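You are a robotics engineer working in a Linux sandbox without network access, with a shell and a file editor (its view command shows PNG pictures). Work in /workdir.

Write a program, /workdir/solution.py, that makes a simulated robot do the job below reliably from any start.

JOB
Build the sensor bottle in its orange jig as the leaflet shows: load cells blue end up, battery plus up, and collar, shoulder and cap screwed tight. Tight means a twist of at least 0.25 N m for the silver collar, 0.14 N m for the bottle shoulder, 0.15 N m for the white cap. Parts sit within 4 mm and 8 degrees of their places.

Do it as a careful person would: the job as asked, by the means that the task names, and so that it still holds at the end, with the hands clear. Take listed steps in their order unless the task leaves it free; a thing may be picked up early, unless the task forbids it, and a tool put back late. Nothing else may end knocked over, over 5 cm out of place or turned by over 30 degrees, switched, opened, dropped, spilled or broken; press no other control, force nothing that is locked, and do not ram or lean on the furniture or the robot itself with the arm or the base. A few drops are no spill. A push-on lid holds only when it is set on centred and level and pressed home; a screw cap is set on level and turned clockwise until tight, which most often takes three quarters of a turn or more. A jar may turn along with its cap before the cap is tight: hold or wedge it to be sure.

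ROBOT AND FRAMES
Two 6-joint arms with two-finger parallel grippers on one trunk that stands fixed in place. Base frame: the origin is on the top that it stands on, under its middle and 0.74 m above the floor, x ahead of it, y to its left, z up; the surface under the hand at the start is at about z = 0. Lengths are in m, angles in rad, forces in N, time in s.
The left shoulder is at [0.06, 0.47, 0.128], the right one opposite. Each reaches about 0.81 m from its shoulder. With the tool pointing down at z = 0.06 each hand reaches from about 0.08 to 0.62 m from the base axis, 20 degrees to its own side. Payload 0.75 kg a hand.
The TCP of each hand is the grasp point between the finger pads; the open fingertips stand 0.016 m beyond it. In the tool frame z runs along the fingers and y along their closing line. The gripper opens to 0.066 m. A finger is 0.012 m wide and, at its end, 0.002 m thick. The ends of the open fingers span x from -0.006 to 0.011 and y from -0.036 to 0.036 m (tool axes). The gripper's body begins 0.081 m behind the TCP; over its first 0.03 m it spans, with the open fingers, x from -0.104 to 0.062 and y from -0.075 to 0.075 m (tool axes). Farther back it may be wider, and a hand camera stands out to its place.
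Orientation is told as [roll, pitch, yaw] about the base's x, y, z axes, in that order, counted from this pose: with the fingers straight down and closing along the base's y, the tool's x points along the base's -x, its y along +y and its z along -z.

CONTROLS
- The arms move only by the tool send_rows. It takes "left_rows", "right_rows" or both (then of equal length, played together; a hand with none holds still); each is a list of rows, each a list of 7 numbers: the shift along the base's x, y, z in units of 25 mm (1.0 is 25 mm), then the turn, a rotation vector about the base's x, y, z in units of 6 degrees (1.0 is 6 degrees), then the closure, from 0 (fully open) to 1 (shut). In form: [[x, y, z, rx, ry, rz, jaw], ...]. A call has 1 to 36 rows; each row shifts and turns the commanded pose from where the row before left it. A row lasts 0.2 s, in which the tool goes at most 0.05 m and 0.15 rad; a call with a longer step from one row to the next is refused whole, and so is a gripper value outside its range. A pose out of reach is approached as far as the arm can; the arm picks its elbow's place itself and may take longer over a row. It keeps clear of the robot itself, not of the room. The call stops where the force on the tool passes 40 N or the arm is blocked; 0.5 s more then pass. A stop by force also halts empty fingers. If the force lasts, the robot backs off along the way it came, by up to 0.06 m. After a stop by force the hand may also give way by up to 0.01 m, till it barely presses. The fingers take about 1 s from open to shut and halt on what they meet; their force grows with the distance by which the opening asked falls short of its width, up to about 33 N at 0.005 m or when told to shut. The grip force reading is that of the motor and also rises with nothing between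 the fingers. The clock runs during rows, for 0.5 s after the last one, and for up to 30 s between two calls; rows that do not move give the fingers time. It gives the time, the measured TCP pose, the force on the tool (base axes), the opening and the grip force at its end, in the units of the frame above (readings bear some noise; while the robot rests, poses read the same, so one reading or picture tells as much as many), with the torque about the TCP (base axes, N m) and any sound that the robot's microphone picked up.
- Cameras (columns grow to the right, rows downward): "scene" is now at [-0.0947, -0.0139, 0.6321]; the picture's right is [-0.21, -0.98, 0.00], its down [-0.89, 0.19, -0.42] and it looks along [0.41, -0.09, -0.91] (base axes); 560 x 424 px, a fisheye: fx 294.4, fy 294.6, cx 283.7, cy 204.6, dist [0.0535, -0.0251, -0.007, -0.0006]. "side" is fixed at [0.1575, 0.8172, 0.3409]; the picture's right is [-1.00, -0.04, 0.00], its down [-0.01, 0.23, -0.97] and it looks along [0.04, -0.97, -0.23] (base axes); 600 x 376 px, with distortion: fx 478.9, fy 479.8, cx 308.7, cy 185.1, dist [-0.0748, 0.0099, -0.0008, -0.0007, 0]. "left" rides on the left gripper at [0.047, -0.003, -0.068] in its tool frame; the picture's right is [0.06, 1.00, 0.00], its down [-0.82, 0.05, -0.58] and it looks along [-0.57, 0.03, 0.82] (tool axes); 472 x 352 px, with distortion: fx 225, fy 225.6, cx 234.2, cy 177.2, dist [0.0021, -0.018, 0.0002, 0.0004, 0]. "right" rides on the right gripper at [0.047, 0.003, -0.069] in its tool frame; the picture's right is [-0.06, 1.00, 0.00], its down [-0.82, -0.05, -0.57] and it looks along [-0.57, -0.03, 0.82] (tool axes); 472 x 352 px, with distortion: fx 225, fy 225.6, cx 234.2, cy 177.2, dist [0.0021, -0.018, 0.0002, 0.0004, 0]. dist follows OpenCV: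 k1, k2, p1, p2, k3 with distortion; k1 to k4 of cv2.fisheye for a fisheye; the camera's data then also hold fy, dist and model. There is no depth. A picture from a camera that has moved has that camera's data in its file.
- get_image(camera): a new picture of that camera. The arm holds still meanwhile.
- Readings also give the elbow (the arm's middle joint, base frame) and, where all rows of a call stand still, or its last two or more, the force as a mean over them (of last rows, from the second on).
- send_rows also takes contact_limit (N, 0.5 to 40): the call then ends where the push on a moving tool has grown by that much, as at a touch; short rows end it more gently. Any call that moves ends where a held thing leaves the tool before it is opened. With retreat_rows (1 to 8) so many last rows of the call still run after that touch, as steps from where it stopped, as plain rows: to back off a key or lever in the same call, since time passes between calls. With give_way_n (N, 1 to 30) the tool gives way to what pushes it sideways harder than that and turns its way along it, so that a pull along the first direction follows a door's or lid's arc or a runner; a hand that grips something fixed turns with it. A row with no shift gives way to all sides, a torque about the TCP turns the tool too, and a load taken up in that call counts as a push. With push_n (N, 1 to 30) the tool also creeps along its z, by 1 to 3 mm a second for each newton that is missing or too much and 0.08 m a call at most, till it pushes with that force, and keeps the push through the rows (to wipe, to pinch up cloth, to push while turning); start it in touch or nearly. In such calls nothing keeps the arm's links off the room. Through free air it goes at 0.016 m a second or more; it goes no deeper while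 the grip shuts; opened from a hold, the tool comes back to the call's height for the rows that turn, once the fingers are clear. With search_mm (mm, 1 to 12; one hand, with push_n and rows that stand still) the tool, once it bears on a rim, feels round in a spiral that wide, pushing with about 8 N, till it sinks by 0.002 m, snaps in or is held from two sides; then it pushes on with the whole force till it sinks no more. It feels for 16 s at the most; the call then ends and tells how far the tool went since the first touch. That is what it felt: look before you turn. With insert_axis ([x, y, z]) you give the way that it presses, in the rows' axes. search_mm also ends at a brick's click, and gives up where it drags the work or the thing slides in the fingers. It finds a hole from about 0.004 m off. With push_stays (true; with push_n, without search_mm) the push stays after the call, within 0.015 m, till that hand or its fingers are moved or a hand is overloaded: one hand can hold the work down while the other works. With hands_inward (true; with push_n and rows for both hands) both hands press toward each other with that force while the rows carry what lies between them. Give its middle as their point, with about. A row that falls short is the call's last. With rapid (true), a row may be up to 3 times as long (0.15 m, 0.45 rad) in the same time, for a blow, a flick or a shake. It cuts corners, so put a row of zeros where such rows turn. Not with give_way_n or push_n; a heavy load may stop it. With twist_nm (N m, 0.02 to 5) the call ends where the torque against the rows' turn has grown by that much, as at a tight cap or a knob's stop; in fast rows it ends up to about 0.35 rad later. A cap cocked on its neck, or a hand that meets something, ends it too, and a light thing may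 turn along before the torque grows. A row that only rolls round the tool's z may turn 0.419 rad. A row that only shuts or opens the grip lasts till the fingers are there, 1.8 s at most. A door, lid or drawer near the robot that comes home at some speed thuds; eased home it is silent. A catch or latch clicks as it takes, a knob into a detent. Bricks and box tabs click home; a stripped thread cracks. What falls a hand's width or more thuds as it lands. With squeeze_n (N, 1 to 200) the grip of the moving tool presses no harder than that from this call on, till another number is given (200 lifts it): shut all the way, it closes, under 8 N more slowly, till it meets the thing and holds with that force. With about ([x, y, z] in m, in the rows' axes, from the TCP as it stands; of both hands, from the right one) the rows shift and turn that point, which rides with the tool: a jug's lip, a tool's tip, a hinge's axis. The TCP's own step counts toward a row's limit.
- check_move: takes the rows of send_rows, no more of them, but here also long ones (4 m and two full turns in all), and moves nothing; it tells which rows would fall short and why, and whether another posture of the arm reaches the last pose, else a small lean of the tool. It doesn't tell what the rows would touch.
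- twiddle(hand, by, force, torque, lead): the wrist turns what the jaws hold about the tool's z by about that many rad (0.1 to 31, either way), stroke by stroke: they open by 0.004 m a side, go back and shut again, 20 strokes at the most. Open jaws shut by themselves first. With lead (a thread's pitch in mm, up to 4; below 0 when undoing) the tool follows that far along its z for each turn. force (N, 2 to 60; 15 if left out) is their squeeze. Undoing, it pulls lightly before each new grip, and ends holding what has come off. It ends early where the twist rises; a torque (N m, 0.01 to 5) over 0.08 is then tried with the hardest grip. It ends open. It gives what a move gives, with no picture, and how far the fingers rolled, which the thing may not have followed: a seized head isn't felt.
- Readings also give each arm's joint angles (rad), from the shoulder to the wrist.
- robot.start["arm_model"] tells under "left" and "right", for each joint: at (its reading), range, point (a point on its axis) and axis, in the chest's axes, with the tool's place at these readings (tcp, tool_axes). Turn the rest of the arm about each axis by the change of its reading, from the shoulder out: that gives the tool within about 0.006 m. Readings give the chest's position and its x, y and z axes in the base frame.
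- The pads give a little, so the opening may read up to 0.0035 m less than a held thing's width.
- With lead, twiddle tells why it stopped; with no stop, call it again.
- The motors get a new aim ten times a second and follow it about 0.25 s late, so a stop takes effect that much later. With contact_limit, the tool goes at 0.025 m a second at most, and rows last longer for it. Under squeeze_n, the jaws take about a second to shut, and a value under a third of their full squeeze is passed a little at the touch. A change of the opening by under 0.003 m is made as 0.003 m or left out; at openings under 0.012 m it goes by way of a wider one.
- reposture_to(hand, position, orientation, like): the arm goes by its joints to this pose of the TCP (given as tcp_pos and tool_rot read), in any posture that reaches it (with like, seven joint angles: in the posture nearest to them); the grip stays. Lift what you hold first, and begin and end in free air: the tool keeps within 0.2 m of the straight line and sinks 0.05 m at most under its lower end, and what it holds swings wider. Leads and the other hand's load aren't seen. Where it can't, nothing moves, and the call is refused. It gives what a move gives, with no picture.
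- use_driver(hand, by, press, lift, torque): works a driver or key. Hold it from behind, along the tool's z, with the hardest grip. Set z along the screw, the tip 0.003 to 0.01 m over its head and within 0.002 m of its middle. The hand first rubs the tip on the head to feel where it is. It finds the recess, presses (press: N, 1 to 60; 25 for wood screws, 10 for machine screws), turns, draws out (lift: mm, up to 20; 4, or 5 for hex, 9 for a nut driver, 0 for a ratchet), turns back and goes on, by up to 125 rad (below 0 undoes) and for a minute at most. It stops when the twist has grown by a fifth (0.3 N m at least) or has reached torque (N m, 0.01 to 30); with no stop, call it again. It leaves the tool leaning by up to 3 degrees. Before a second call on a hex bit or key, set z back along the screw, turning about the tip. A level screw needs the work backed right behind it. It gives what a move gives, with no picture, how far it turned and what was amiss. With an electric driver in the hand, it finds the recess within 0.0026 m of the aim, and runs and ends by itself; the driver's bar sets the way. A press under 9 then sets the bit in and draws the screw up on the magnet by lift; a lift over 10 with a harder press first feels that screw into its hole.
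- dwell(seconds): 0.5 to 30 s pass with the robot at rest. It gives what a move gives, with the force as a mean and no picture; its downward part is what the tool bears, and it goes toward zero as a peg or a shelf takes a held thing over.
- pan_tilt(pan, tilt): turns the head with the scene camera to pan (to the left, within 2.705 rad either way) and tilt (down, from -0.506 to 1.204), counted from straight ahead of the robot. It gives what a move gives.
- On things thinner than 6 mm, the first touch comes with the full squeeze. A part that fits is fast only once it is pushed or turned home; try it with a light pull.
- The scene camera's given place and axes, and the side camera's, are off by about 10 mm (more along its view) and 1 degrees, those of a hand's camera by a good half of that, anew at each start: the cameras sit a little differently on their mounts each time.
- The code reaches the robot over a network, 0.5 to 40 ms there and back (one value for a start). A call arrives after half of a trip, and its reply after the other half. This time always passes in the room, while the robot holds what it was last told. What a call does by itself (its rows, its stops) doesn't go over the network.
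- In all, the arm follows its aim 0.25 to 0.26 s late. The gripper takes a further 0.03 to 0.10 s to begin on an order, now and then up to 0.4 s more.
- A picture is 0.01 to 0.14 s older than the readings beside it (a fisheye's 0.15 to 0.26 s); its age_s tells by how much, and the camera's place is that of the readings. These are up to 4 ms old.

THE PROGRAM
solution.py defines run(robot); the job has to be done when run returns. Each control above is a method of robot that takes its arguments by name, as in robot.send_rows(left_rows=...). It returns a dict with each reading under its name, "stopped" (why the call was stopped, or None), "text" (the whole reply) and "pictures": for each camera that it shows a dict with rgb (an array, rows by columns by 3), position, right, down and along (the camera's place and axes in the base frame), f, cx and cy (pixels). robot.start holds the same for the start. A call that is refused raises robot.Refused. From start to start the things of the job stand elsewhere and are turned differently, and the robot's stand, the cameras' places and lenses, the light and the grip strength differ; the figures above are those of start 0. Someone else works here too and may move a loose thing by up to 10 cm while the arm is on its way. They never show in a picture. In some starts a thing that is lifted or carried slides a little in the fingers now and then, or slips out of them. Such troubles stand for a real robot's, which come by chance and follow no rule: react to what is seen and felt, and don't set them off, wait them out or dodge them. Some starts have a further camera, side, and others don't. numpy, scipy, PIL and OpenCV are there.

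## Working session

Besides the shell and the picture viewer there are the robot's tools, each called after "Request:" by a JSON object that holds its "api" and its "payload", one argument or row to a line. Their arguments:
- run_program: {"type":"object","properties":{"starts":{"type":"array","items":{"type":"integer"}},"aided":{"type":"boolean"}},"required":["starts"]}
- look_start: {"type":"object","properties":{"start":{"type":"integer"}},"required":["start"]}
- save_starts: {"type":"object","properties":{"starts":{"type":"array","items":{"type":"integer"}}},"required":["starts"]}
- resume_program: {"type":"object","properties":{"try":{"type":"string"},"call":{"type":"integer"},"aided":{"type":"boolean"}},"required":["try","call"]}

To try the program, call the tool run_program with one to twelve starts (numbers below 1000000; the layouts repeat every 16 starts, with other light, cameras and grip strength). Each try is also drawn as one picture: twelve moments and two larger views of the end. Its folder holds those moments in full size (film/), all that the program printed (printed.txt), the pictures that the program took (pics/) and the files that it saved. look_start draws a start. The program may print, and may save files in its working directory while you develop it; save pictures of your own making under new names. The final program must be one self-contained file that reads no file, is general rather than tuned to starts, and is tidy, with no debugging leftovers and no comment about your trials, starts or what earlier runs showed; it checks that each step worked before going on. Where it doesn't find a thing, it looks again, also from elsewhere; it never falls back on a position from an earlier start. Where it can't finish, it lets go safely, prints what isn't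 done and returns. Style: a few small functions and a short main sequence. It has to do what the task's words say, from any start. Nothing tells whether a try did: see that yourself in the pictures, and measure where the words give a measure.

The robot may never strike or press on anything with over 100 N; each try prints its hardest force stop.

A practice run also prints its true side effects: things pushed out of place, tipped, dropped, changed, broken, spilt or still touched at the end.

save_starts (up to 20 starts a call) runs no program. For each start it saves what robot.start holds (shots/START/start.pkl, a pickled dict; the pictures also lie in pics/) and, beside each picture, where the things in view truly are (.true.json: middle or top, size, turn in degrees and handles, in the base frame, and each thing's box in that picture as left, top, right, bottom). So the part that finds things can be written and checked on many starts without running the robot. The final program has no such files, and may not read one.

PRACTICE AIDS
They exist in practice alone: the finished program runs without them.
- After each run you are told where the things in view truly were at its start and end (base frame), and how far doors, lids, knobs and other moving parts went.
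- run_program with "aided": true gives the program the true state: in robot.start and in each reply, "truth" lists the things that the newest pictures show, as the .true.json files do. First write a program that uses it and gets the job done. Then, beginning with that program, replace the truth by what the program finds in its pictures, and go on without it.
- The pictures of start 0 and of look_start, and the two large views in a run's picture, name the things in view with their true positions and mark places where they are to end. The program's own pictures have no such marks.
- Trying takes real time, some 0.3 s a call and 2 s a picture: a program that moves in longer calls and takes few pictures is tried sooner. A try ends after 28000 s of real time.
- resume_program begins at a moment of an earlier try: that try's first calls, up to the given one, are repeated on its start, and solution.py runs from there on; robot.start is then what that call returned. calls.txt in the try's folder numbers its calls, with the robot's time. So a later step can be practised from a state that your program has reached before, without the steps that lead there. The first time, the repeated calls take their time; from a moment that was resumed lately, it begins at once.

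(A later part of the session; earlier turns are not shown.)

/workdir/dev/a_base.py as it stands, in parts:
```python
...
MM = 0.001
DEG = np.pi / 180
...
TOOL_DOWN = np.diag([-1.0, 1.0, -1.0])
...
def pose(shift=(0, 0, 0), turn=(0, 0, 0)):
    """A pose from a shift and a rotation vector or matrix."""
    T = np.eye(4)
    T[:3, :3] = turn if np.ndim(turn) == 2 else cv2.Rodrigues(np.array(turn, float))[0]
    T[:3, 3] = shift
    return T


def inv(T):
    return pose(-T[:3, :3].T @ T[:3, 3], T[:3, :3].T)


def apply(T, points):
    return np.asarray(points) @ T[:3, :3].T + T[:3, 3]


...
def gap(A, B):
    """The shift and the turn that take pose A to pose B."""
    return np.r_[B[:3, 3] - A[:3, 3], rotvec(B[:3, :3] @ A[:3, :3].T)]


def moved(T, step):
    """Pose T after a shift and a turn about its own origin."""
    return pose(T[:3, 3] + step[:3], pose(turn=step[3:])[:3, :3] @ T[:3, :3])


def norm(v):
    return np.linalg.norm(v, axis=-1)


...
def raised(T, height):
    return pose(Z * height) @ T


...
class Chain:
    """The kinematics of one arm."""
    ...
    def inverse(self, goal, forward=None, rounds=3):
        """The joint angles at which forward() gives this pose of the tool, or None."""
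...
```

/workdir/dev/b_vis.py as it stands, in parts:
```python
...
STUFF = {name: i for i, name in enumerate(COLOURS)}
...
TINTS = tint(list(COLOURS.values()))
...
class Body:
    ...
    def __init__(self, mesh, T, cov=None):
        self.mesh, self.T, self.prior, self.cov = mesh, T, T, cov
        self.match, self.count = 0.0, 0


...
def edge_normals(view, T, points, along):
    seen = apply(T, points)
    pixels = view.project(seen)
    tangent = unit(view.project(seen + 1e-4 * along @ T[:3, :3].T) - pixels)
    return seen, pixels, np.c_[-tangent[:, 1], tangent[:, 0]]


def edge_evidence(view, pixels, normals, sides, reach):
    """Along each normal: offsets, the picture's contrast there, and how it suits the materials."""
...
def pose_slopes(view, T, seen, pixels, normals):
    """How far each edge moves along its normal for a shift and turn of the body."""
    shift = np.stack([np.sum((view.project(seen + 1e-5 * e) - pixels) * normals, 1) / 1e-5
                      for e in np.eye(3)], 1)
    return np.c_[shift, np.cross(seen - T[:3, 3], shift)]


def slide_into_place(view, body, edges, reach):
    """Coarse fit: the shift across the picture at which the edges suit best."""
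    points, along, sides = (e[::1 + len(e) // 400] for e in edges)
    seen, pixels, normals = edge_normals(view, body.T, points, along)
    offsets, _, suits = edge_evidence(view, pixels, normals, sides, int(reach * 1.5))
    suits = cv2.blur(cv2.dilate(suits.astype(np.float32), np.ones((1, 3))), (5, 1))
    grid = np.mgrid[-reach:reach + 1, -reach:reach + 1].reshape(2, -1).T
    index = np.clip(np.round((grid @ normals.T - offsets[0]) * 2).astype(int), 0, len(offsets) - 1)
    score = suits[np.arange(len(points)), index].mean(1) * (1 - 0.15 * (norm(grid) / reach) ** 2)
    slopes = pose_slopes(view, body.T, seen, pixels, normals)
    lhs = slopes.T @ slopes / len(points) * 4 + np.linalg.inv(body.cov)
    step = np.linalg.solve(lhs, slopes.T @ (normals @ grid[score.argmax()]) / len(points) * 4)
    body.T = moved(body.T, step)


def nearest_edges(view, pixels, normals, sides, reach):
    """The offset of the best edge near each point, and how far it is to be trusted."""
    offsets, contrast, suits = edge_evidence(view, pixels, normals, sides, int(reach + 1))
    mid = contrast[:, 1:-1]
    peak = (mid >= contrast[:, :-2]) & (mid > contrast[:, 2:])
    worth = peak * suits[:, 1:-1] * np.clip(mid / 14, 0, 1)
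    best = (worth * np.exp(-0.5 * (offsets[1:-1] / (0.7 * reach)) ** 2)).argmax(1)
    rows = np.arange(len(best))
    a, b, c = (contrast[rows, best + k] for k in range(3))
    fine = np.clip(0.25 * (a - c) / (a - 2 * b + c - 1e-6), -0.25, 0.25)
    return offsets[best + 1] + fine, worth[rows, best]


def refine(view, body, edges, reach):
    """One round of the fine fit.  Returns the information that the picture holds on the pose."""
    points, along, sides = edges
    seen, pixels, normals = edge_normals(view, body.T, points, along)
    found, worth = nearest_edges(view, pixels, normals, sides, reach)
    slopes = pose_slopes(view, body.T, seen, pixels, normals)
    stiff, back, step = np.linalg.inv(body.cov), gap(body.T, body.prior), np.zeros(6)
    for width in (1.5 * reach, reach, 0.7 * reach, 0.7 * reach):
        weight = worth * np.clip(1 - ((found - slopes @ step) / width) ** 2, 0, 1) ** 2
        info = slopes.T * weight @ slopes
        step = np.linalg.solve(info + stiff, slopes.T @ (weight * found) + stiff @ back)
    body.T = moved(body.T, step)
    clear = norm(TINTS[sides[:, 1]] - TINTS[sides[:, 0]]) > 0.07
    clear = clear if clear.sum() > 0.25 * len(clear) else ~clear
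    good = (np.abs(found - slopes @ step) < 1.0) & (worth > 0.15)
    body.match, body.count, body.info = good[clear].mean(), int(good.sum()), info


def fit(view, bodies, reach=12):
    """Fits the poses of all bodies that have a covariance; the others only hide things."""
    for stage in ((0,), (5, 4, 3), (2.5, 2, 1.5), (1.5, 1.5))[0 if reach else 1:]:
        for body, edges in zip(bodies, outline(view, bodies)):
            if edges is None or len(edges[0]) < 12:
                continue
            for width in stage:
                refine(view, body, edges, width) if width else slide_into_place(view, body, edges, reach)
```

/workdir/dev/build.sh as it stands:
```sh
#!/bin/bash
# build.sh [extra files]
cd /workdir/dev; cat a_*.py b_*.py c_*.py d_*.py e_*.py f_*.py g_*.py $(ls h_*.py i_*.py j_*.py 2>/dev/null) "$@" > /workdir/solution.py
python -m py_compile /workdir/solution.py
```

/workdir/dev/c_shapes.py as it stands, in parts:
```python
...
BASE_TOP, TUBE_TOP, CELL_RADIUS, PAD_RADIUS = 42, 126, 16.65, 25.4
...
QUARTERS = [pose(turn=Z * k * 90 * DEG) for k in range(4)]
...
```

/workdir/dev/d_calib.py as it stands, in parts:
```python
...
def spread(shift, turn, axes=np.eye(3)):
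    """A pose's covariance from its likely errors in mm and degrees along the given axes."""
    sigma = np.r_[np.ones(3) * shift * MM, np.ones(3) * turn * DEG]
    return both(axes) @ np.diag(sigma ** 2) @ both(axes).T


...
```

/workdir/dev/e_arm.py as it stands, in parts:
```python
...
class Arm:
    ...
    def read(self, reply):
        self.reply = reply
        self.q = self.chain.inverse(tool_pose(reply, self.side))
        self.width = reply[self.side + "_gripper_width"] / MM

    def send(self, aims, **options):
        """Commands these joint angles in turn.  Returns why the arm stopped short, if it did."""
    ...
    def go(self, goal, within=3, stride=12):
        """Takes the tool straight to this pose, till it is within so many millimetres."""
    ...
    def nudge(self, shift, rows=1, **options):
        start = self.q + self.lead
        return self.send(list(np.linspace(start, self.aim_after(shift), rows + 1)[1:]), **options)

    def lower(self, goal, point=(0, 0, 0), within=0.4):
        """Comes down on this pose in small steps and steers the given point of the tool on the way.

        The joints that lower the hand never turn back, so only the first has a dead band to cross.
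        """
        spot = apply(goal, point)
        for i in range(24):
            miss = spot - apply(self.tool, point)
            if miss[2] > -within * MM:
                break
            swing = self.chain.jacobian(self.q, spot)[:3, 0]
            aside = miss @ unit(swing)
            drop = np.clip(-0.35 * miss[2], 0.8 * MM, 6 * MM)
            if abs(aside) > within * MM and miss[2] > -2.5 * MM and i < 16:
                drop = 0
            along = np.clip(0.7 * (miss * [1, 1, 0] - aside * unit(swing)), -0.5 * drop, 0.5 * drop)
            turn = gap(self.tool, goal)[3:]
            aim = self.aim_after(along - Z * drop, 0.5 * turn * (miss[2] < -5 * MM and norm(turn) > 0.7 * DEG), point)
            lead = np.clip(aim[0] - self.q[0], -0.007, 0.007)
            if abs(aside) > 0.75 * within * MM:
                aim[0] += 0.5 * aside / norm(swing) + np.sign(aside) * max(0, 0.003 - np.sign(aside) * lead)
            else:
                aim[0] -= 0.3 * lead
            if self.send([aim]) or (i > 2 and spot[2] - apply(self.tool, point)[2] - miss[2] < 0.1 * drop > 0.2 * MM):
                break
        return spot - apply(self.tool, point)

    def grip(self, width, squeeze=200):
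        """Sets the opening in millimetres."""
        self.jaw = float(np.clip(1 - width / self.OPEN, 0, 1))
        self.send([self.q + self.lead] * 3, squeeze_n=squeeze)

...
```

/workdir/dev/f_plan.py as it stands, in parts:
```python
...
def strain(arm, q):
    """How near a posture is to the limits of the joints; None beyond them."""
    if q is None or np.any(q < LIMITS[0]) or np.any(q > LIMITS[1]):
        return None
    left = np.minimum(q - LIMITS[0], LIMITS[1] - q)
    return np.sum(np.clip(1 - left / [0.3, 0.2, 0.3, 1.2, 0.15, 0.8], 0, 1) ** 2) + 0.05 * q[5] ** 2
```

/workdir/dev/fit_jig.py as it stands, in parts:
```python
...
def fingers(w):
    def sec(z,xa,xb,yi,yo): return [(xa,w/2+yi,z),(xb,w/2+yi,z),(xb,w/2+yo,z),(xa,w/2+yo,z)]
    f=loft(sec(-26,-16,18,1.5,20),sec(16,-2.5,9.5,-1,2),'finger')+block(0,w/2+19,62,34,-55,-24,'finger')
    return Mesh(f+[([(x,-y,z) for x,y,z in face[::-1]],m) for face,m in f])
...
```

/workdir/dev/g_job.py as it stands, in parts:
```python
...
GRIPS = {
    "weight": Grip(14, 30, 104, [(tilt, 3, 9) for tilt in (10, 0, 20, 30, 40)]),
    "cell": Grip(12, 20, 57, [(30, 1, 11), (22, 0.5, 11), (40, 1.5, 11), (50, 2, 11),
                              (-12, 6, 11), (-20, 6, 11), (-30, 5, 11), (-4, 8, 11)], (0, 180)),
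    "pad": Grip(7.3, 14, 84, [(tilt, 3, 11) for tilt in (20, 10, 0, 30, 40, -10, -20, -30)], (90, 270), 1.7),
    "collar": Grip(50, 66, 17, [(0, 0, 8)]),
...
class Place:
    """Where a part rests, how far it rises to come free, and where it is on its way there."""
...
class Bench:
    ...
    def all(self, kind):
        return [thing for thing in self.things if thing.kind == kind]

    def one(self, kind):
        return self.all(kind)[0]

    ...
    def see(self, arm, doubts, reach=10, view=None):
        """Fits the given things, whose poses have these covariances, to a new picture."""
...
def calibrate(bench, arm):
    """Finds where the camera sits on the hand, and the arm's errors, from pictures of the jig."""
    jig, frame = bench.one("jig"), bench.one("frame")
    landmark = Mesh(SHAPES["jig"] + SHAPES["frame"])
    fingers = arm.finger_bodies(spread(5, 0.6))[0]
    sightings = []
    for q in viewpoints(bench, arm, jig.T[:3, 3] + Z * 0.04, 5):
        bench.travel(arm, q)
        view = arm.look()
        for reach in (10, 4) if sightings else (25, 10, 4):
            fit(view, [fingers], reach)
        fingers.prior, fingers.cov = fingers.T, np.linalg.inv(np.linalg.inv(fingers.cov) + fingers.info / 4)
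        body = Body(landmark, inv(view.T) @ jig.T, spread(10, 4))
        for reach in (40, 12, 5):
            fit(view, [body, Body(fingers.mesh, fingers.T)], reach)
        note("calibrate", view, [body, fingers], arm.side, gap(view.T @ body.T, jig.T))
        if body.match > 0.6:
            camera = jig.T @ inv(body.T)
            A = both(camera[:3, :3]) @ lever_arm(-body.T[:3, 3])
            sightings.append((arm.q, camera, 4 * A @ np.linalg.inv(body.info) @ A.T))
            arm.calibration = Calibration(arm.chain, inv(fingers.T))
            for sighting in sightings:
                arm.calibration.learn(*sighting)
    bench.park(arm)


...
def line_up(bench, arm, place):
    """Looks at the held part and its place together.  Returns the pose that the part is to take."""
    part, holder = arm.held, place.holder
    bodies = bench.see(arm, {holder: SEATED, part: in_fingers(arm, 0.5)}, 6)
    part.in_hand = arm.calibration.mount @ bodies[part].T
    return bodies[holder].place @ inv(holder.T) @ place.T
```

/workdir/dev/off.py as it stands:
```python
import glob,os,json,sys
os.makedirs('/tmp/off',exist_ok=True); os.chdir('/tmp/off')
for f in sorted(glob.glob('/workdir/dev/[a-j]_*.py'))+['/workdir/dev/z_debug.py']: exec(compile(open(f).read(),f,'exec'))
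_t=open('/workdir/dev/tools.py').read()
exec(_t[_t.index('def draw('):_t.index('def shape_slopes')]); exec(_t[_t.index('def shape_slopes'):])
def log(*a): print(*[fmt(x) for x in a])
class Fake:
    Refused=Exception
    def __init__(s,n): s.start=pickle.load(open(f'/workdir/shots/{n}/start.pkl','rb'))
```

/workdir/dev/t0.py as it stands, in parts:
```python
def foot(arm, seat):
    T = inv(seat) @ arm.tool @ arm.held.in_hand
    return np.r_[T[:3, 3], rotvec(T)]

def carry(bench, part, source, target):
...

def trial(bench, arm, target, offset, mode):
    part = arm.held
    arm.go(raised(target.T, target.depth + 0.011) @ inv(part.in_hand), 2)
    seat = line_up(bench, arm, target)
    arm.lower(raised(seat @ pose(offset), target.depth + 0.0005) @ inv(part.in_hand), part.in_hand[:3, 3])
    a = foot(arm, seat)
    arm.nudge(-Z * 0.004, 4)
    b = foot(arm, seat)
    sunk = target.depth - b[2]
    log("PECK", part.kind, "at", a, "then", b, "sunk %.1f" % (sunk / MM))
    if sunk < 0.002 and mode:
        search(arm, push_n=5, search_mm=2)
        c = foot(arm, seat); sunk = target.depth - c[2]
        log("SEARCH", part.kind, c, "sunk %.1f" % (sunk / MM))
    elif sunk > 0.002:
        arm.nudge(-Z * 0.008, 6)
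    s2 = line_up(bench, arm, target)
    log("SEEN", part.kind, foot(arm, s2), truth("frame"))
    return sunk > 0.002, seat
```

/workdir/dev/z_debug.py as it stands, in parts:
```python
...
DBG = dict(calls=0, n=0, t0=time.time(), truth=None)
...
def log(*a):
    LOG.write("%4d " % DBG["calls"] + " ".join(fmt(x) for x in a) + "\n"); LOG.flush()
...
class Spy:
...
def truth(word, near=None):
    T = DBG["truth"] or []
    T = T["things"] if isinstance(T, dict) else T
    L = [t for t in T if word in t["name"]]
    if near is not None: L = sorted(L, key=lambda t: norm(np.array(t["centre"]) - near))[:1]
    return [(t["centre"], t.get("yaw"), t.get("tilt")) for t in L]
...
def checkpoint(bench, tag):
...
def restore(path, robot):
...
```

View /tmp/m.png

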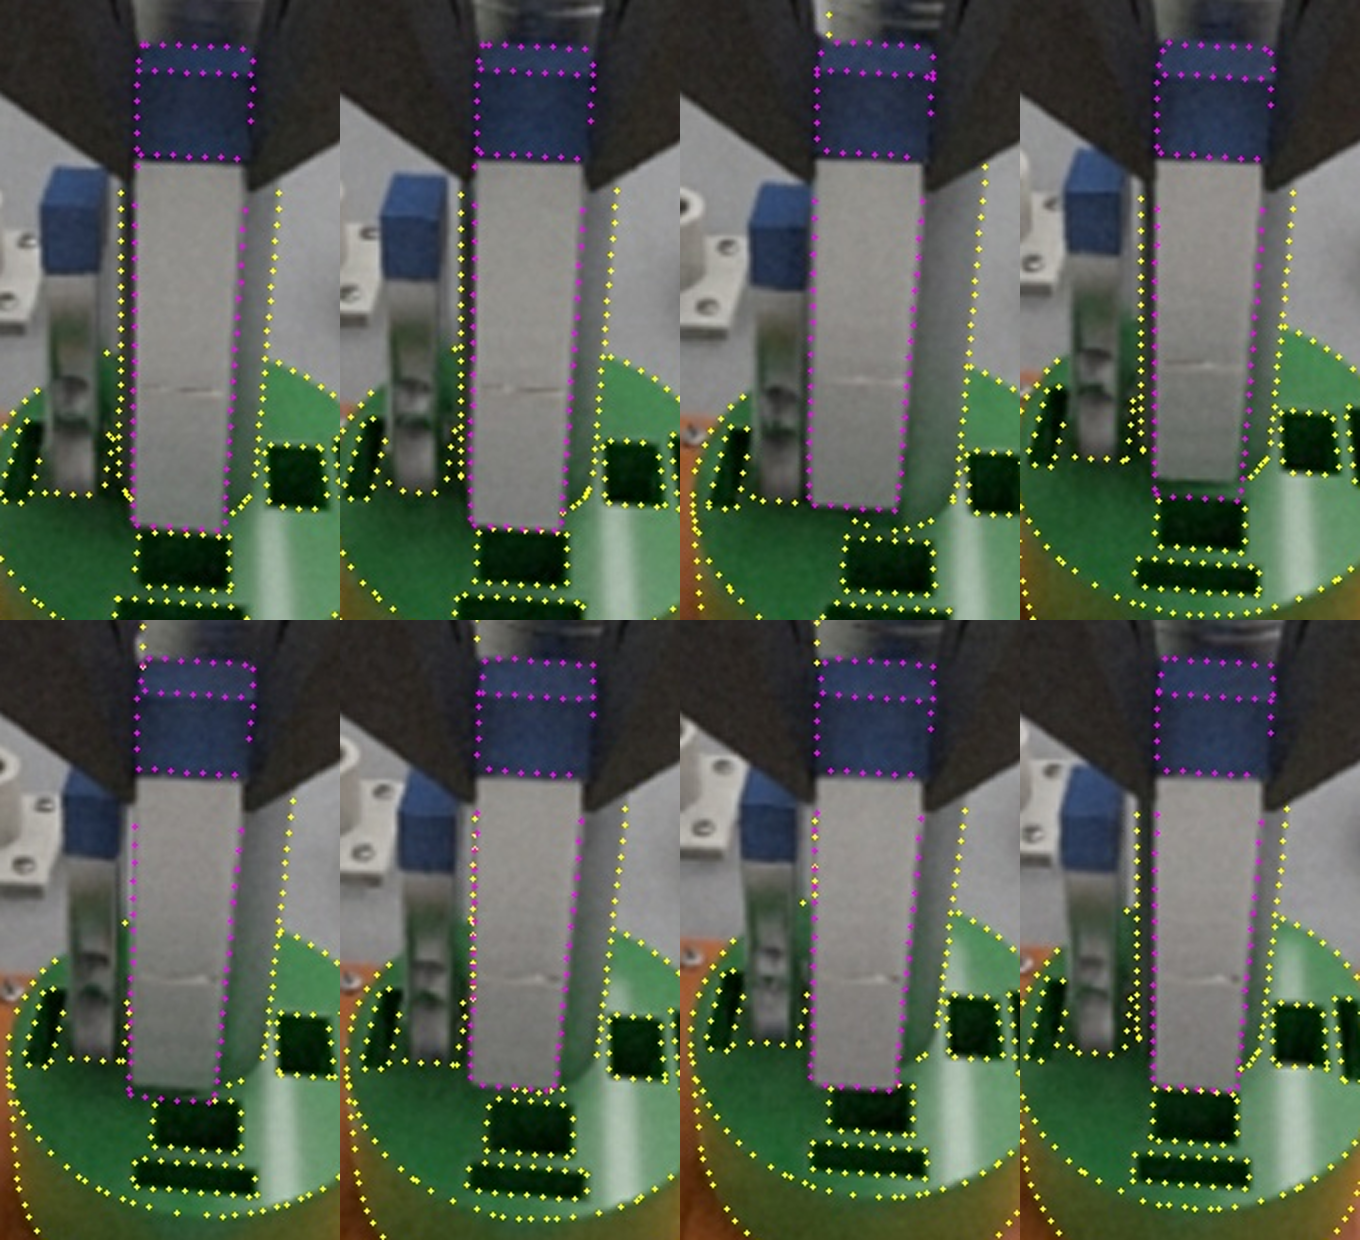

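```bash
cd /workdir; python - <<'EOF'
s=open('dev/b_vis.py').read()
a=s.index('def slide_into_place'); b=s.index('def nearest_edges')
s=s[:a]+'''def slide_into_place(view, body, edges, reach):
    """Coarse fit: the shift across the picture, then each other likely change, that suits best."""
    def score(shifts):
        index = np.clip(np.round((shifts - offsets[0]) * 2).astype(int), 0, len(offsets) - 1)
        return suits[np.arange(len(points)), index].mean(1)

    points, along, sides = (e[::1 + len(e) // 400] for e in edges)
    seen, pixels, normals = edge_normals(view, body.T, points, along)
    offsets, _, suits = edge_evidence(view, pixels, normals, sides, int(reach * 1.5))
    suits = cv2.blur(cv2.dilate(suits.astype(np.float32), np.ones((1, 3))), (5, 1))
    grid = np.mgrid[-reach:reach + 1, -reach:reach + 1].reshape(2, -1).T
    shift = grid[np.argmax(score(grid @ normals.T) * (1 - 0.15 * (norm(grid) / reach) ** 2))]
    slopes = pose_slopes(view, body.T, seen, pixels, normals)
    lhs = slopes.T @ slopes / len(points) * 4 + np.linalg.inv(body.cov)
    step = np.linalg.solve(lhs, slopes.T @ (normals @ shift) / len(points) * 4)
    root = np.linalg.cholesky(body.cov)
    for mode in np.linalg.svd(slopes @ root, full_matrices=False)[2] @ root.T:
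        sizes = np.linspace(-1, 1, 31) * min(3, reach / np.abs(slopes @ mode).max())
        step += mode * sizes[np.argmax(score((step + sizes[:, None] * mode) @ slopes.T) - 0.002 * sizes ** 2)]
    body.T = moved(body.T, step)


'''+s[b:]
a=s.index('def refine'); b=s.index('def fit(')
s=s[:a]+'''def refine(view, body, edges, reach):
    """One round of the fine fit.  All edges between the same two materials may be a little off alike."""
    points, along, sides = edges
    seen, pixels, normals = edge_normals(view, body.T, points, along)
    found, worth = nearest_edges(view, pixels, normals, sides, reach)
    pairs = sides.min(1) * len(STUFF) + sides.max(1)
    blur = (pairs[:, None] == np.unique(pairs)) * np.sign(sides[:, :1] - sides[:, 1:]) * 0.2
    slopes = np.c_[pose_slopes(view, body.T, seen, pixels, normals), blur]
    stiff, (back, step) = np.eye(slopes.shape[1]), np.zeros((2, slopes.shape[1]))
    stiff[:6, :6], back[:6] = np.linalg.inv(body.cov), gap(body.T, body.prior)
    for width in (1.5 * reach, reach, 0.7 * reach, 0.7 * reach):
        weight = worth * np.clip(1 - ((found - slopes @ step) / width) ** 2, 0, 1) ** 2
        lhs = slopes.T * weight @ slopes + stiff
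        step = np.linalg.solve(lhs, slopes.T @ (weight * found) + stiff @ back)
    body.T = moved(body.T, step[:6])
    clear = norm(TINTS[sides[:, 1]] - TINTS[sides[:, 0]]) > 0.07
    clear = clear if clear.sum() > 0.25 * len(clear) else ~clear
    good = (np.abs(found - slopes @ step) < 1.0) & (worth > 0.15)
    body.match, body.count, body.doubt = good[clear].mean(), int(good.sum()), np.linalg.inv(lhs)[:6, :6]


'''+s[b:]
s=s.replace('self.match, self.count = 0.0, 0','self.match, self.count, self.doubt = 0.0, 0, cov')
open('dev/b_vis.py','w').write(s)
s=open('dev/g_job.py').read()
s=s.replace('np.linalg.inv(np.linalg.inv(fingers.cov) + fingers.info / 4)','np.linalg.inv(0.75 * np.linalg.inv(fingers.cov) + np.linalg.inv(fingers.doubt) / 4)')
s=s.replace('4 * A @ np.linalg.inv(body.info) @ A.T','4 * A @ body.doubt @ A.T')
open('dev/g_job.py','w').write(s)
s=open('dev/e_arm.py').read()
s=s.replace('''        spot = apply(goal, point)
        for i in range(24):
            miss = spot - apply(self.tool, point)
            if miss[2] > -within * MM:
                break
''','''        spot = apply(goal, point)
        allowed = apply(self.tool, point)[2] - spot[2] + 0.008
        for i in range(24):
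            miss = spot - apply(self.tool, point)
            if miss[2] > -within * MM or allowed < 0:
                break
''').replace('''            if self.send([aim]) or (i > 2 and spot[2] - apply(self.tool, point)[2] - miss[2] < 0.1 * drop > 0.2 * MM):
                break
''','''            allowed -= drop
            if self.send([aim]):
                break
''')
open('dev/e_arm.py','w').write(s)
s=open('dev/t0.py').read()
a=s.index('def trial')
s=s[:a]+'''def trial(bench, arm, target, offset, mode=0):
    part = arm.held
    arm.go(raised(target.T, target.depth + 0.011) @ inv(part.in_hand), 2)
    seat = line_up(bench, arm, target)
    arm.lower(raised(seat @ pose(offset), target.depth + 0.001) @ inv(part.in_hand), part.in_hand[:3, 3])
    a = foot(arm, seat)
    arm.nudge(-Z * 0.005, 5)
    b = foot(arm, seat)
    arm.nudge(-Z * 0.004, 4)
    c = foot(arm, seat)
    sunk = target.depth - c[2]
    log("PECK", part.kind, "at", a, "then", b[:3] / MM, c, "sunk %.1f" % (sunk / MM), arm.reply[arm.side + "_force"])
    keep = part.in_hand
    s2 = line_up(bench, arm, target)
    log("SEEN", part.kind, foot(arm, s2), truth("frame"), truth(part.kind, target.T[:3, 3] + Z * 0.04))
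    part.in_hand = keep
    return sunk > 0.003, seat
'''
open('dev/t0.py','w').write(s)
EOF
cat > dev/t3.py <<'EOF'

def run(robot):
    robot = Spy(robot)
    bench = restore("/workdir/runs/016_start0/state_cell_in0.pkl", robot)
    S = DBG["S"] = bench.one("jig").T
    frame = bench.one("frame")
    jobs = [(k, c, CELL_RADIUS) for k, c in zip((1, 2), bench.all("cell")[2:])] + [(k, c, PAD_RADIUS) for k, c in zip((3, 0, 1, 2), bench.all("pad"))]
    for k, part, radius in jobs:
        T = S @ QUARTERS[k] @ pose([radius * MM, 0, 0.0265])
        target = Place(T, 0.0155, T[:3, 0] * 0.02 + Z * 0.015, frame)
        arm = carry(bench, part, Place(part.T, 0.014, holder=bench.one("rack")), target)
        checkpoint(bench, "%s_hover%d" % (part.kind, k))
        for i in range(8):
            ok, seat = trial(bench, arm, target, np.zeros(3))
            if ok and i >= 3: break
        else: return
        arm.nudge(-Z * (foot(arm, seat)[2] + 0.003), 8)
        log("home", foot(arm, seat))
        arm.grip(GRIPS[part.kind].gape); arm.held = None; part.T = T
        arm.go(raised(arm.tool, 0.02), 3)
        arm.go(pose(T[:3, 0] * 0.02 + Z * 0.015) @ arm.tool, 3)
        bench.see(arm, {part: spread([1, 1, 3], [3, 3, 3])}, 6)
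        log(truth("frame"), truth(part.kind, T[:3, 3] + Z * 0.04))
        checkpoint(bench, "%s_in%d" % (part.kind, k))
EOF
dev/build.sh z_debug.py t0.py t3.py
```

```text
(no output)
```

Request:
{"api": "resume_program", "payload": {
  "try": "016_start0",
  "call": 294,
  "aided": true
}}

```text
start 0: the program ran to its end; ended at 688 s after 311 calls; force stops 0; side effects: sb pad4 is still touched; picture: runs/017_start0/film.png
truly, at the start (base frame, m): load cell middle [0.225, 0.277, 0.038], turned 0.0 degrees; black grip pad middle [0.281, 0.277, 0.051], turned 180.0 degrees; load cell middle [0.225, 0.222, 0.038], turned 0.0 degrees; black grip pad middle [0.281, 0.222, 0.051], turned 180.0 degrees; load cell middle [0.225, 0.167, 0.038], turned 0.0 degrees; black grip pad middle [0.281, 0.167, 0.051], turned 180.0 degrees; load cell middle [0.225, 0.112, 0.038], turned 0.0 degrees; black grip pad middle [0.281, 0.112, 0.051], turned 180.0 degrees; brass weight middle [0.32, -0.125, 0.062], turned -90.0 degrees; purple sensor board middle [0.304, -0.31, 0.007], turned -175.0 degrees; yellow battery middle [0.205, -0.256, 0.011], turned 74.0 degrees; teal light ring middle [0.118, -0.112, 0.005], turned 55.0 degrees; silver collar middle [0.147, 0.007, 0.015], turned 7.0 degrees; bottle shoulder middle [0.362, -0.014, 0.025], turned 66.0 degrees; white cap middle [0.192, -0.125, 0.009], turned -129.0 degrees; bottle frame middle [0.255, -0.02, 0.066], turned -90.0 degrees
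truly, at the end (base frame, m): load cell middle [0.239, -0.02, 0.058], turned 0.0 degrees; black grip pad middle [0.281, 0.277, 0.051], turned 180.0 degrees; load cell middle [0.255, -0.004, 0.058], turned -90.0 degrees; black grip pad middle [0.281, 0.222, 0.051], turned 180.0 degrees; load cell middle [0.272, -0.02, 0.058], turned 0.0 degrees; black grip pad middle [0.281, 0.167, 0.051], turned 180.0 degrees; load cell middle [0.255, -0.037, 0.058], turned 90.0 degrees; black grip pad middle [0.257, -0.044, 0.087], turned -91.0 degrees; brass weight middle [0.255, -0.02, 0.081], turned -57.0 degrees; purple sensor board middle [0.304, -0.31, 0.007], turned -175.0 degrees; yellow battery middle [0.205, -0.256, 0.011], turned 74.0 degrees; teal light ring middle [0.118, -0.112, 0.005], turned 55.0 degrees; silver collar middle [0.147, 0.007, 0.015], turned 7.0 degrees; bottle shoulder middle [0.362, -0.014, 0.025], turned 66.0 degrees; white cap middle [0.192, -0.125, 0.009], turned -129.0 degrees; bottle frame middle [0.255, -0.02, 0.066], turned -90.0 degrees
truly, parts that move: oscilloscope scale knob turns from 0 (shut) to 270 (open) degrees: 0 at the start, 0 to 0 on the way, 0 at the end
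```

```bash
cd /workdir; grep -v " see \| calibrate" runs/017*/log.txt | cut -c1-330
```

```text
 294 plan cell 0.58 left tilt -30 0.2 s
 307 lowered [ 0.7 -0.6  0.1]
 308 gripped 11.10 [[-0.6 -0.5  0.1] mm [-0.4  0.1 -0.5] deg]
 312 === checkpoint cell_hover1 real 357 s
 335 PECK cell at [[ 0.3 -0.1 16.8] mm [0.2 0.8 0.1] deg] then [ 0.1 -0.3 14.3] [[-0.9 -0.2 13.7] mm [0.1 1.4 0.3] deg] sunk 1.8 [0.7, -1.8, 4.2]
 336 SEEN cell [[-2.6 -0.6 13.6] mm [-0.1  2.6  0.3] deg] [([0.255, -0.02, 0.066], -90.0, 0)] [([0.255, -0.003, 0.072], -90.0, 2)]
 351 PECK cell at [[ 0.1  0.1 16.8] mm [-0.   0.4  0.1] deg] then [-0.5  0.3 14.2] [[-0.6 -0.2  9.9] mm [-0.1  0.8  0.3] deg] sunk 5.6 [0.6, -2.5, 2.9]
 352 SEEN cell [[-1.7 -0.4  9.4] mm [-0.2  1.5  0.5] deg] [([0.255, -0.02, 0.066], -90.0, 0)] [([0.255, -0.002, 0.068], -90.0, 1)]
 367 PECK cell at [[ 0.4  0.4 17.9] mm [-0.1  0.7 -0.2] deg] then [-0.1  0.  16.6] [[-0.5 -0.1 14.3] mm [-0.4  1.3 -0.2] deg] sunk 1.2 [0.4, -4.2, 1.8]
 368 SEEN cell [[-1.3  0.5 14. ] mm [-0.4  2.2  0.1] deg] [([0.255, -0.02, 0.066], -90.0, 0)] [([0.254, -0.002, 0.073], -90.0, 2)]
 384 PECK cell at [[ 0.   0.3 16.2] mm [ 0.1  0.  -0.5] deg] then [-0.8 -0.2 12.5] [[-0.8 -0.7  9.4] mm [ 0.   0.3 -0.4] deg] sunk 6.1 [-0.7, -1.3, 2.5]
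 385 SEEN cell [[-1.9 -0.4  8.9] mm [ 0.2  1.1 -0.1] deg] [([0.255, -0.02, 0.066], -90.0, 0)] [([0.255, -0.003, 0.068], -90.0, 1)]
 386 home [[-0.8 -0.6 -0.9] mm [ 0.   0.4 -0.3] deg]
 392 [([0.255, -0.02, 0.066], -90.0, 0)] [([0.255, -0.004, 0.058], -90.0, 0)]
 392 === checkpoint cell_in1 real 429 s
 392 plan cell 0.76 left tilt -30 0.3 s
 406 lowered [-0.3 -0.4 -0.4]
 407 gripped 11.20 [[ 0.7 -0.6  0. ] mm [0.2 0.3 0.1] deg]
 411 === checkpoint cell_hover2 real 448 s
 427 PECK cell at [[-0.   0.4 16.3] mm [-0.4 -0.5 -0.2] deg] then [-0.4  1.7 14.9] [[-1.8  2.3 14.2] mm [ 0.   0.1 -0.3] deg] sunk 1.3 [-0.8, -2.0, 9.1]
 428 SEEN cell [[-1.6  1.1 14.1] mm [-0.8  0.3 -0.7] deg] [([0.255, -0.021, 0.066], -90.0, 0)] [([0.238, -0.022, 0.073], -1.0, 2)]
 441 PECK cell at [[-0.6  1.6 23. ] mm [0.9 0.1 0.4] deg] then [-0.6 -0.3 17.9] [[-1.1  0.4 15.3] mm [0.8 0.1 0.1] deg] sunk 0.2 [-0.8, -2.0, 3.1]
 442 SEEN cell [[-0.8 -0.  15.5] mm [0.5 0.1 0. ] deg] [([0.255, -0.02, 0.066], -90.0, 0)] [([0.238, -0.02, 0.074], 0.0, 1)]
 455 PECK cell at [[-0.1 -0.4 16. ] mm [ 0.3 -0.1  0.2] deg] then [-0.3 -0.1 13.7] [[-0.5  0.  11.3] mm [ 0.6 -0.   0.1] deg] sunk 4.2 [1.4, -2.3, 3.0]
 456 SEEN cell [[-0.8 -0.3 11.4] mm [0.6 0.1 0.1] deg] [([0.255, -0.02, 0.066], -90.0, 0)] [([0.238, -0.02, 0.07], 0.0, 1)]
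 468 PECK cell at [[ 0.1 -0.1 16.6] mm [0.  0.4 0.2] deg] then [ 0.   0.2 14.1] [[-0.6 -0.  11.9] mm [0.3 0.5 0.2] deg] sunk 3.6 [0.7, -2.6, 1.9]
 469 SEEN cell [[-0.7  0.3 12.2] mm [0.5 0.5 0.1] deg] [([0.255, -0.02, 0.066], -90.0, 0)] [([0.237, -0.02, 0.071], 0.0, 1)]
 470 home [[-0.5  0.2 -0.3] mm [0.8 0.7 0.3] deg]
 476 [([0.255, -0.02, 0.066], -90.0, 0)] [([0.238, -0.021, 0.058], 0.0, 0)]
 476 === checkpoint cell_in2 real 501 s
 476 plan pad 2.41 right tilt -40 0.4 s
 489 lowered [0.  0.4 0.6]
 490 gripped 6.10 [[-0.4 -0.4 -0.4] mm [ 0.2  0.2 -0.2] deg]
 495 === checkpoint pad_hover3 real 532 s
 510 PECK pad at [[ 0.7 -0.8 16.4] mm [ 0.2  0.2 -0.2] deg] then [ 0.2 -1.8 13.8] [[-0.3 -2.1 13.4] mm [ 0.1  0.7 -0.1] deg] sunk 2.1 [6.4, 7.7, 5.6]
 511 SEEN pad [[ 0.4 -2.1 13.3] mm [-0.1  0.2 -0.3] deg] [([0.255, -0.02, 0.066], -90.0, 0)] [([0.255, -0.046, 0.085], -91.0, 1)]
 520 PECK pad at [[-0.5 -0.1 16.3] mm [-0.1 -0.3 -0.4] deg] then [-0.7 -1.2 14.1] [[-0.8 -1.4 13.9] mm [-0.4  0.2 -0.3] deg] sunk 1.6 [3.9, 3.5, 9.0]
 521 SEEN pad [[ 0.  -1.3 13.1] mm [-0.4 -0.1 -0.3] deg] [([0.255, -0.02, 0.066], -90.0, 0)] [([0.256, -0.045, 0.086], -90.0, 0)]
 533 PECK pad at [[ 0.1 -0.8 16.3] mm [ 0.3  0.3 -0.3] deg] then [-0.2 -0.9 14.7] [[-0.2 -1.3 14.3] mm [ 0.3  0.7 -0.2] deg] sunk 1.2 [6.4, 9.3, 4.6]
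 534 SEEN pad [[ 0.1 -1.3 14.1] mm [-0.   0.4  0.1] deg] [([0.255, -0.02, 0.066], -90.0, 0)] [([0.255, -0.045, 0.086], -90.0, 1)]
 549 PECK pad at [[ 0.7 -0.3 15.5] mm [-0.3 -0.7 -0. ] deg] then [ 0.2 -1.5 14. ] [[ 0.2 -1.8 13.4] mm [-0.7 -0.2 -0.1] deg] sunk 2.1 [6.6, 7.0, 9.7]
 550 SEEN pad [[ 0.4 -2.6 13.6] mm [-0.9 -0.5 -0.3] deg] [([0.255, -0.02, 0.066], -90.0, 0)] [([0.255, -0.045, 0.085], -90.0, 0)]
 562 PECK pad at [[ 0.2 -0.7 16.5] mm [ 0.4  0.2 -0.3] deg] then [ 0.3 -1.3 14.4] [[ 0.1 -1.7 13.9] mm [ 0.4  0.9 -0.2] deg] sunk 1.6 [6.5, 9.3, 4.2]
 563 SEEN pad [[ 0.3 -1.6 13.5] mm [ 0.6  0.5 -0.2] deg] [([0.255, -0.02, 0.066], -90.0, 0)] [([0.255, -0.046, 0.086], -90.0, 1)]
 574 PECK pad at [[ 0.7 -1.  16.2] mm [-0.3 -0.4 -0.3] deg] then [ 0.1 -1.  14. ] [[-0.4 -1.1 13.7] mm [-0.6  0.  -0.3] deg] sunk 1.8 [5.5, 6.5, 11.9]
 575 SEEN pad [[ 0.  -1.7 13.8] mm [-0.8 -0.4 -0.5] deg] [([0.255, -0.02, 0.066], -90.0, 0)] [([0.256, -0.045, 0.086], -90.0, 0)]
 591 PECK pad at [[-0.9  0.2 15.4] mm [ 0.4  0.3 -0.5] deg] then [-0.9  0.1 15.3] [[-1.1  0.1 15.2] mm [ 0.4  0.8 -0.1] deg] sunk 0.3 [5.9, 7.7, 8.8]
 592 SEEN pad [[-0.8  0.2 15. ] mm [ 0.4  0.5 -0.1] deg] [([0.255, -0.02, 0.066], -90.0, 0)] [([0.257, -0.045, 0.087], -90.0, 1)]
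 604 PECK pad at [[-1.6  0.8 16.8] mm [-0.2  0.3 -0.6] deg] then [-1.5  0.7 15.4] [[-1.6  0.7 15.4] mm [-0.5  0.9 -0.7] deg] sunk 0.1 [3.7, 4.3, 9.3]
 605 SEEN pad [[-1.4  0.2 15.3] mm [-0.6  0.8 -0.6] deg] [([0.255, -0.02, 0.066], -90.0, 0)] [([0.257, -0.044, 0.087], -91.0, 1)]
```

```bash
cd /workdir; ls runs/017*/ov | tr '\n' ' '; grep " see " runs/017*/log.txt | sed -n '27,40p' | cut -c1-250; python - <<'EOF'
import cv2,numpy as np,glob
F=[f for f in sorted(glob.glob('/workdir/runs/017_start0/ov/*.jpg')) if int(f[-8:-4])>476]
ims=[cv2.imread(f)[150:704,330:620] for f in F[:6]]
ims=[cv2.resize(i,None,fx=1.5,fy=1.5,interpolation=cv2.INTER_CUBIC) for i in ims]
cv2.imwrite('/tmp/m.png',np.vstack([np.hstack(ims[:3]),np.hstack(ims[3:])]))
EOF
```

```text
0297.jpg 0300.jpg 0310.jpg 0312.jpg 0316.jpg 0336.jpg 0339.jpg 0352.jpg 0357.jpg 0368.jpg 0373.jpg 0385.jpg 0392.jpg 0395.jpg 0398.jpg 0409.jpg 0411.jpg 0413.jpg 0428.jpg 0432.jpg 0442.jpg 0444.jpg 0456.jpg 0458.jpg 0469.jpg 0476.jpg 0480.jpg 0483.jpg 0493.jpg 0495.jpg 0500.jpg 0511.jpg 0515.jpg 0521.jpg 0525.jpg 0534.jpg 0539.jpg 0550.jpg 0554.jpg 0563.jpg 0567.jpg 0575.jpg 0578.jpg 0592.jpg 0595.jpg 0605.jpg  480 see pad [[-2.6 -3.7 -0.1] mm [0.4 0.9 0.3] deg] 0.82/146
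 483 see pad [[ 0.4 -0.7 -0.3] mm [-0.7 -0.3  0. ] deg] 0.84/164
 493 see pad [[ 2.5  6.5 -0. ] mm [ 3.1 -1.7 -2.1] deg] 0.89/181
 495 see pad [[-0.8 -0.2  0.2] mm [-0.2  0.7 -0.4] deg] 0.85/176
 500 see frame [[ 2.1  0.5 -0.1] mm [ 0.1  0.1 -0. ] deg] pad [[-0.1 -0.  -0. ] mm [0.  0.1 0.1] deg] 0.48/50 0.84/161
 511 see frame [[1.9 0.6 0. ] mm [ 0.2  0.  -0.1] deg] pad [[-0.2 -0.5 -0. ] mm [-0.4  0.2 -0.3] deg] 0.55/59 0.81/136
 515 see frame [[ 1.9  0.4 -0. ] mm [0.  0.1 0.1] deg] pad [[ 0.  -0.4  0. ] mm [-0.3  0.  -0.3] deg] 0.47/49 0.78/132
 521 see frame [[1.9 1.1 0. ] mm [0.2 0.  0.1] deg] pad [[ 0.1 -0.3 -0.8] mm [-0.2 -0.   0.1] deg] 0.56/59 0.73/133
 525 see frame [[ 1.9  0.4 -0.1] mm [-0.   0.1 -0. ] deg] pad [[-0.2 -0.1  0.1] mm [-0.1  0.1 -0.1] deg] 0.50/48 0.82/139
 534 see frame [[1.6 0.7 0. ] mm [ 0.1  0.  -0.1] deg] pad [[-0.4 -0.2 -0.1] mm [-0.1  0.2  0.2] deg] 0.51/58 0.81/152
 539 see frame [[1.9 0.5 0. ] mm [0.1 0.1 0. ] deg] pad [[-0.4 -0.1 -0. ] mm [-0.   0.2  0.2] deg] 0.49/52 0.84/160
 550 see frame [[ 2.4  0.5 -0.1] mm [0.2 0.  0.1] deg] pad [[-0.2 -0.2  0. ] mm [-0.2  0.2 -0.2] deg] 0.54/60 0.77/130
 554 see frame [[ 2.1  0.5 -0.1] mm [-0.   0.1  0.1] deg] pad [[-0.1 -0.1 -0. ] mm [-0.   0.1  0.1] deg] 0.43/45 0.82/168
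 563 see frame [[2.2 0.8 0.1] mm [0.2 0.  0. ] deg] pad [[ 0.2 -0.1 -0.3] mm [-0.1 -0.2 -0.1] deg] 0.54/59 0.85/151
```

View /tmp/m.png

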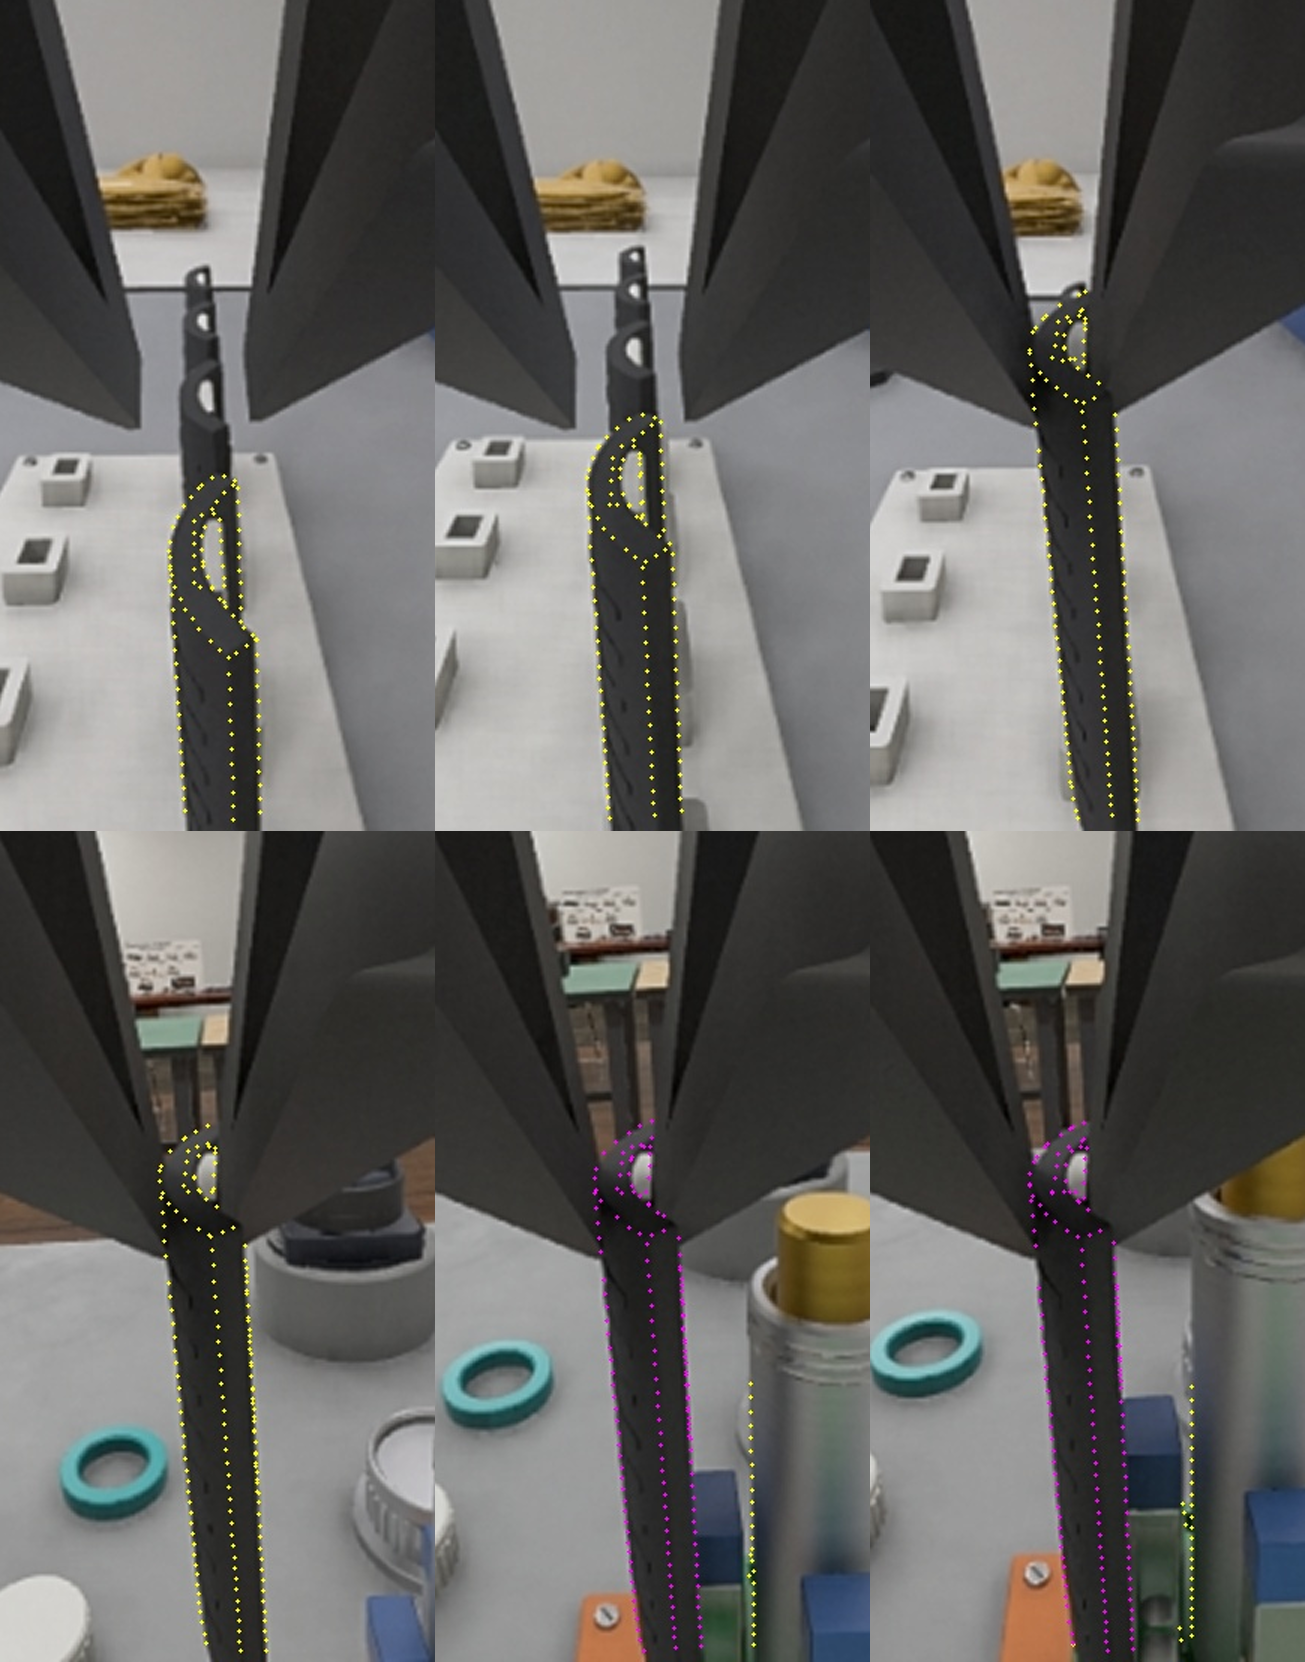

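```bash
cd /workdir; cat > /tmp/p.py <<'EOF'
exec(open('/workdir/dev/off.py').read())
np.set_printoptions(precision=3)
ch=Chain(Fake(0).start,'left'); print(ch.range.T, ch.points, ch.shoulder)
print('lean outward(+: fingers point away from base) -> min/max distance')
for z in (0.015,0.05,0.09,0.12,0.15,0.18,0.21,0.24,0.27):
    row=[]
    for lean in (-30,-15,-5,0,5,10,15,20,30,45,60,75):
        ok=[]
        for d in np.arange(0.1,0.85,0.005):
            q=ch.inverse(pose([0.06,0.47-d,z],-Z*np.pi/2)@pose(turn=-Y*lean*DEG)@pose(turn=TOOL_DOWN))
            if strain(None,q) is not None: ok.append(d)
        row.append('%3d:%3d-%3d'%(lean,min(ok)*1000,max(ok)*1000) if ok else '%3d:   -   '%lean)
    print('z%3d'%(z*1000),' '.join(row))
J={0:(.255,-.02),2:(.255,.08),3:(.305,-.12),4:(.305,-.07),5:(.255,-.07),9:(.205,-.02),10:(.305,.03),12:(.255,.03),14:(.155,-.02),15:(.205,.03)}
for k,p in J.items(): print(k,'left %.3f right %.3f  near pad from right %.3f near cell from right %.3f'%(norm(np.array(p)-[.06,.47]),norm(np.array(p)-[.06,-.47]),norm(np.array(p)+[.03,.1325]-[.06,-.47]),norm(np.array(p)+[-.03,.1325]-[.06,-.47])))
EOF
python /tmp/p.py
```

```text
[[-3.054 -1.815  0.035 -3.054 -1.833 -3.054]
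 [ 3.054  1.222  3.107  3.054  2.199  3.054]] [[0.06  0.47  0.08 ]
 [0.06  0.47  0.128]
 [0.132 0.408 0.419]
 [0.284 0.279 0.43 ]
 [0.36  0.214 0.435]
 [0.359 0.215 0.331]] [0.06  0.47  0.128]
lean outward(+: fingers point away from base) -> min/max distance
z 15 -30:100-490 -15:105-540  -5:140-575   0:155-590   5:175-610  10:190-625  15:210-645  20:230-660  30:445-690  45:650-730  60:   -     75:   -   
z 50 -30:100-490 -15:100-535  -5:110-570   0:130-585   5:145-605  10:165-620  15:185-640  20:210-660  30:250-690  45:620-735  60:750-760  75:   -   
z 90 -30:100-475 -15:100-530  -5:100-560   0:100-575   5:100-595  10:110-615  15:135-630  20:160-650  30:215-685  45:570-730  60:735-765  75:   -   
z120 -30:100-460 -15:100-520  -5:100-550   0:100-570   5:100-585  10:100-605  15:100-620  20:110-640  30:160-675  45:260-725  60:715-765  75:   -   
z150 -30:100-440 -15:100-510  -5:100-540   0:100-555   5:100-575  10:100-595  15:100-610  20:110-630  30:145-665  45:210-720  60:695-760  75:   -   
z180 -30:100-415 -15:100-495  -5:100-525   0:100-545   5:100-560  10:100-580  15:100-600  20:105-620  30:140-655  45:185-710  60:660-755  75:780-785
z210 -30:100-375 -15:100-475  -5:100-515   0:100-530   5:100-545  10:100-565  15:100-585  20:100-605  30:130-645  45:180-700  60:215-745  75:770-780
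z240 -30:100-325 -15:100-445  -5:100-495   0:100-515   5:100-530  10:100-550  15:100-570  20:100-590  30:120-630  45:170-685  60:215-735  75:750-770
z270 -30:   -    -15:100-410  -5:100-475   0:100-495   5:100-510  10:100-530  15:100-550  20:100-570  30:105-610  45:160-670  60:205-720  75:235-760
0 left 0.527 right 0.490  near pad from right 0.624 near cell from right 0.605
2 left 0.436 right 0.584  near pad from right 0.719 near cell from right 0.702
3 left 0.639 right 0.427  near pad from right 0.555 near cell from right 0.528
4 left 0.593 right 0.469  near pad from right 0.599 near cell from right 0.574
5 left 0.574 right 0.445  near pad from right 0.578 near cell from right 0.557
9 left 0.511 right 0.473  near pad from right 0.608 near cell from right 0.594
10 left 0.504 right 0.557  near pad from right 0.690 near cell from right 0.668
12 left 0.481 right 0.537  near pad from right 0.671 near cell from right 0.654
14 left 0.499 right 0.460  near pad from right 0.596 near cell from right 0.586
15 left 0.463 right 0.521  near pad from right 0.656 near cell from right 0.643
```

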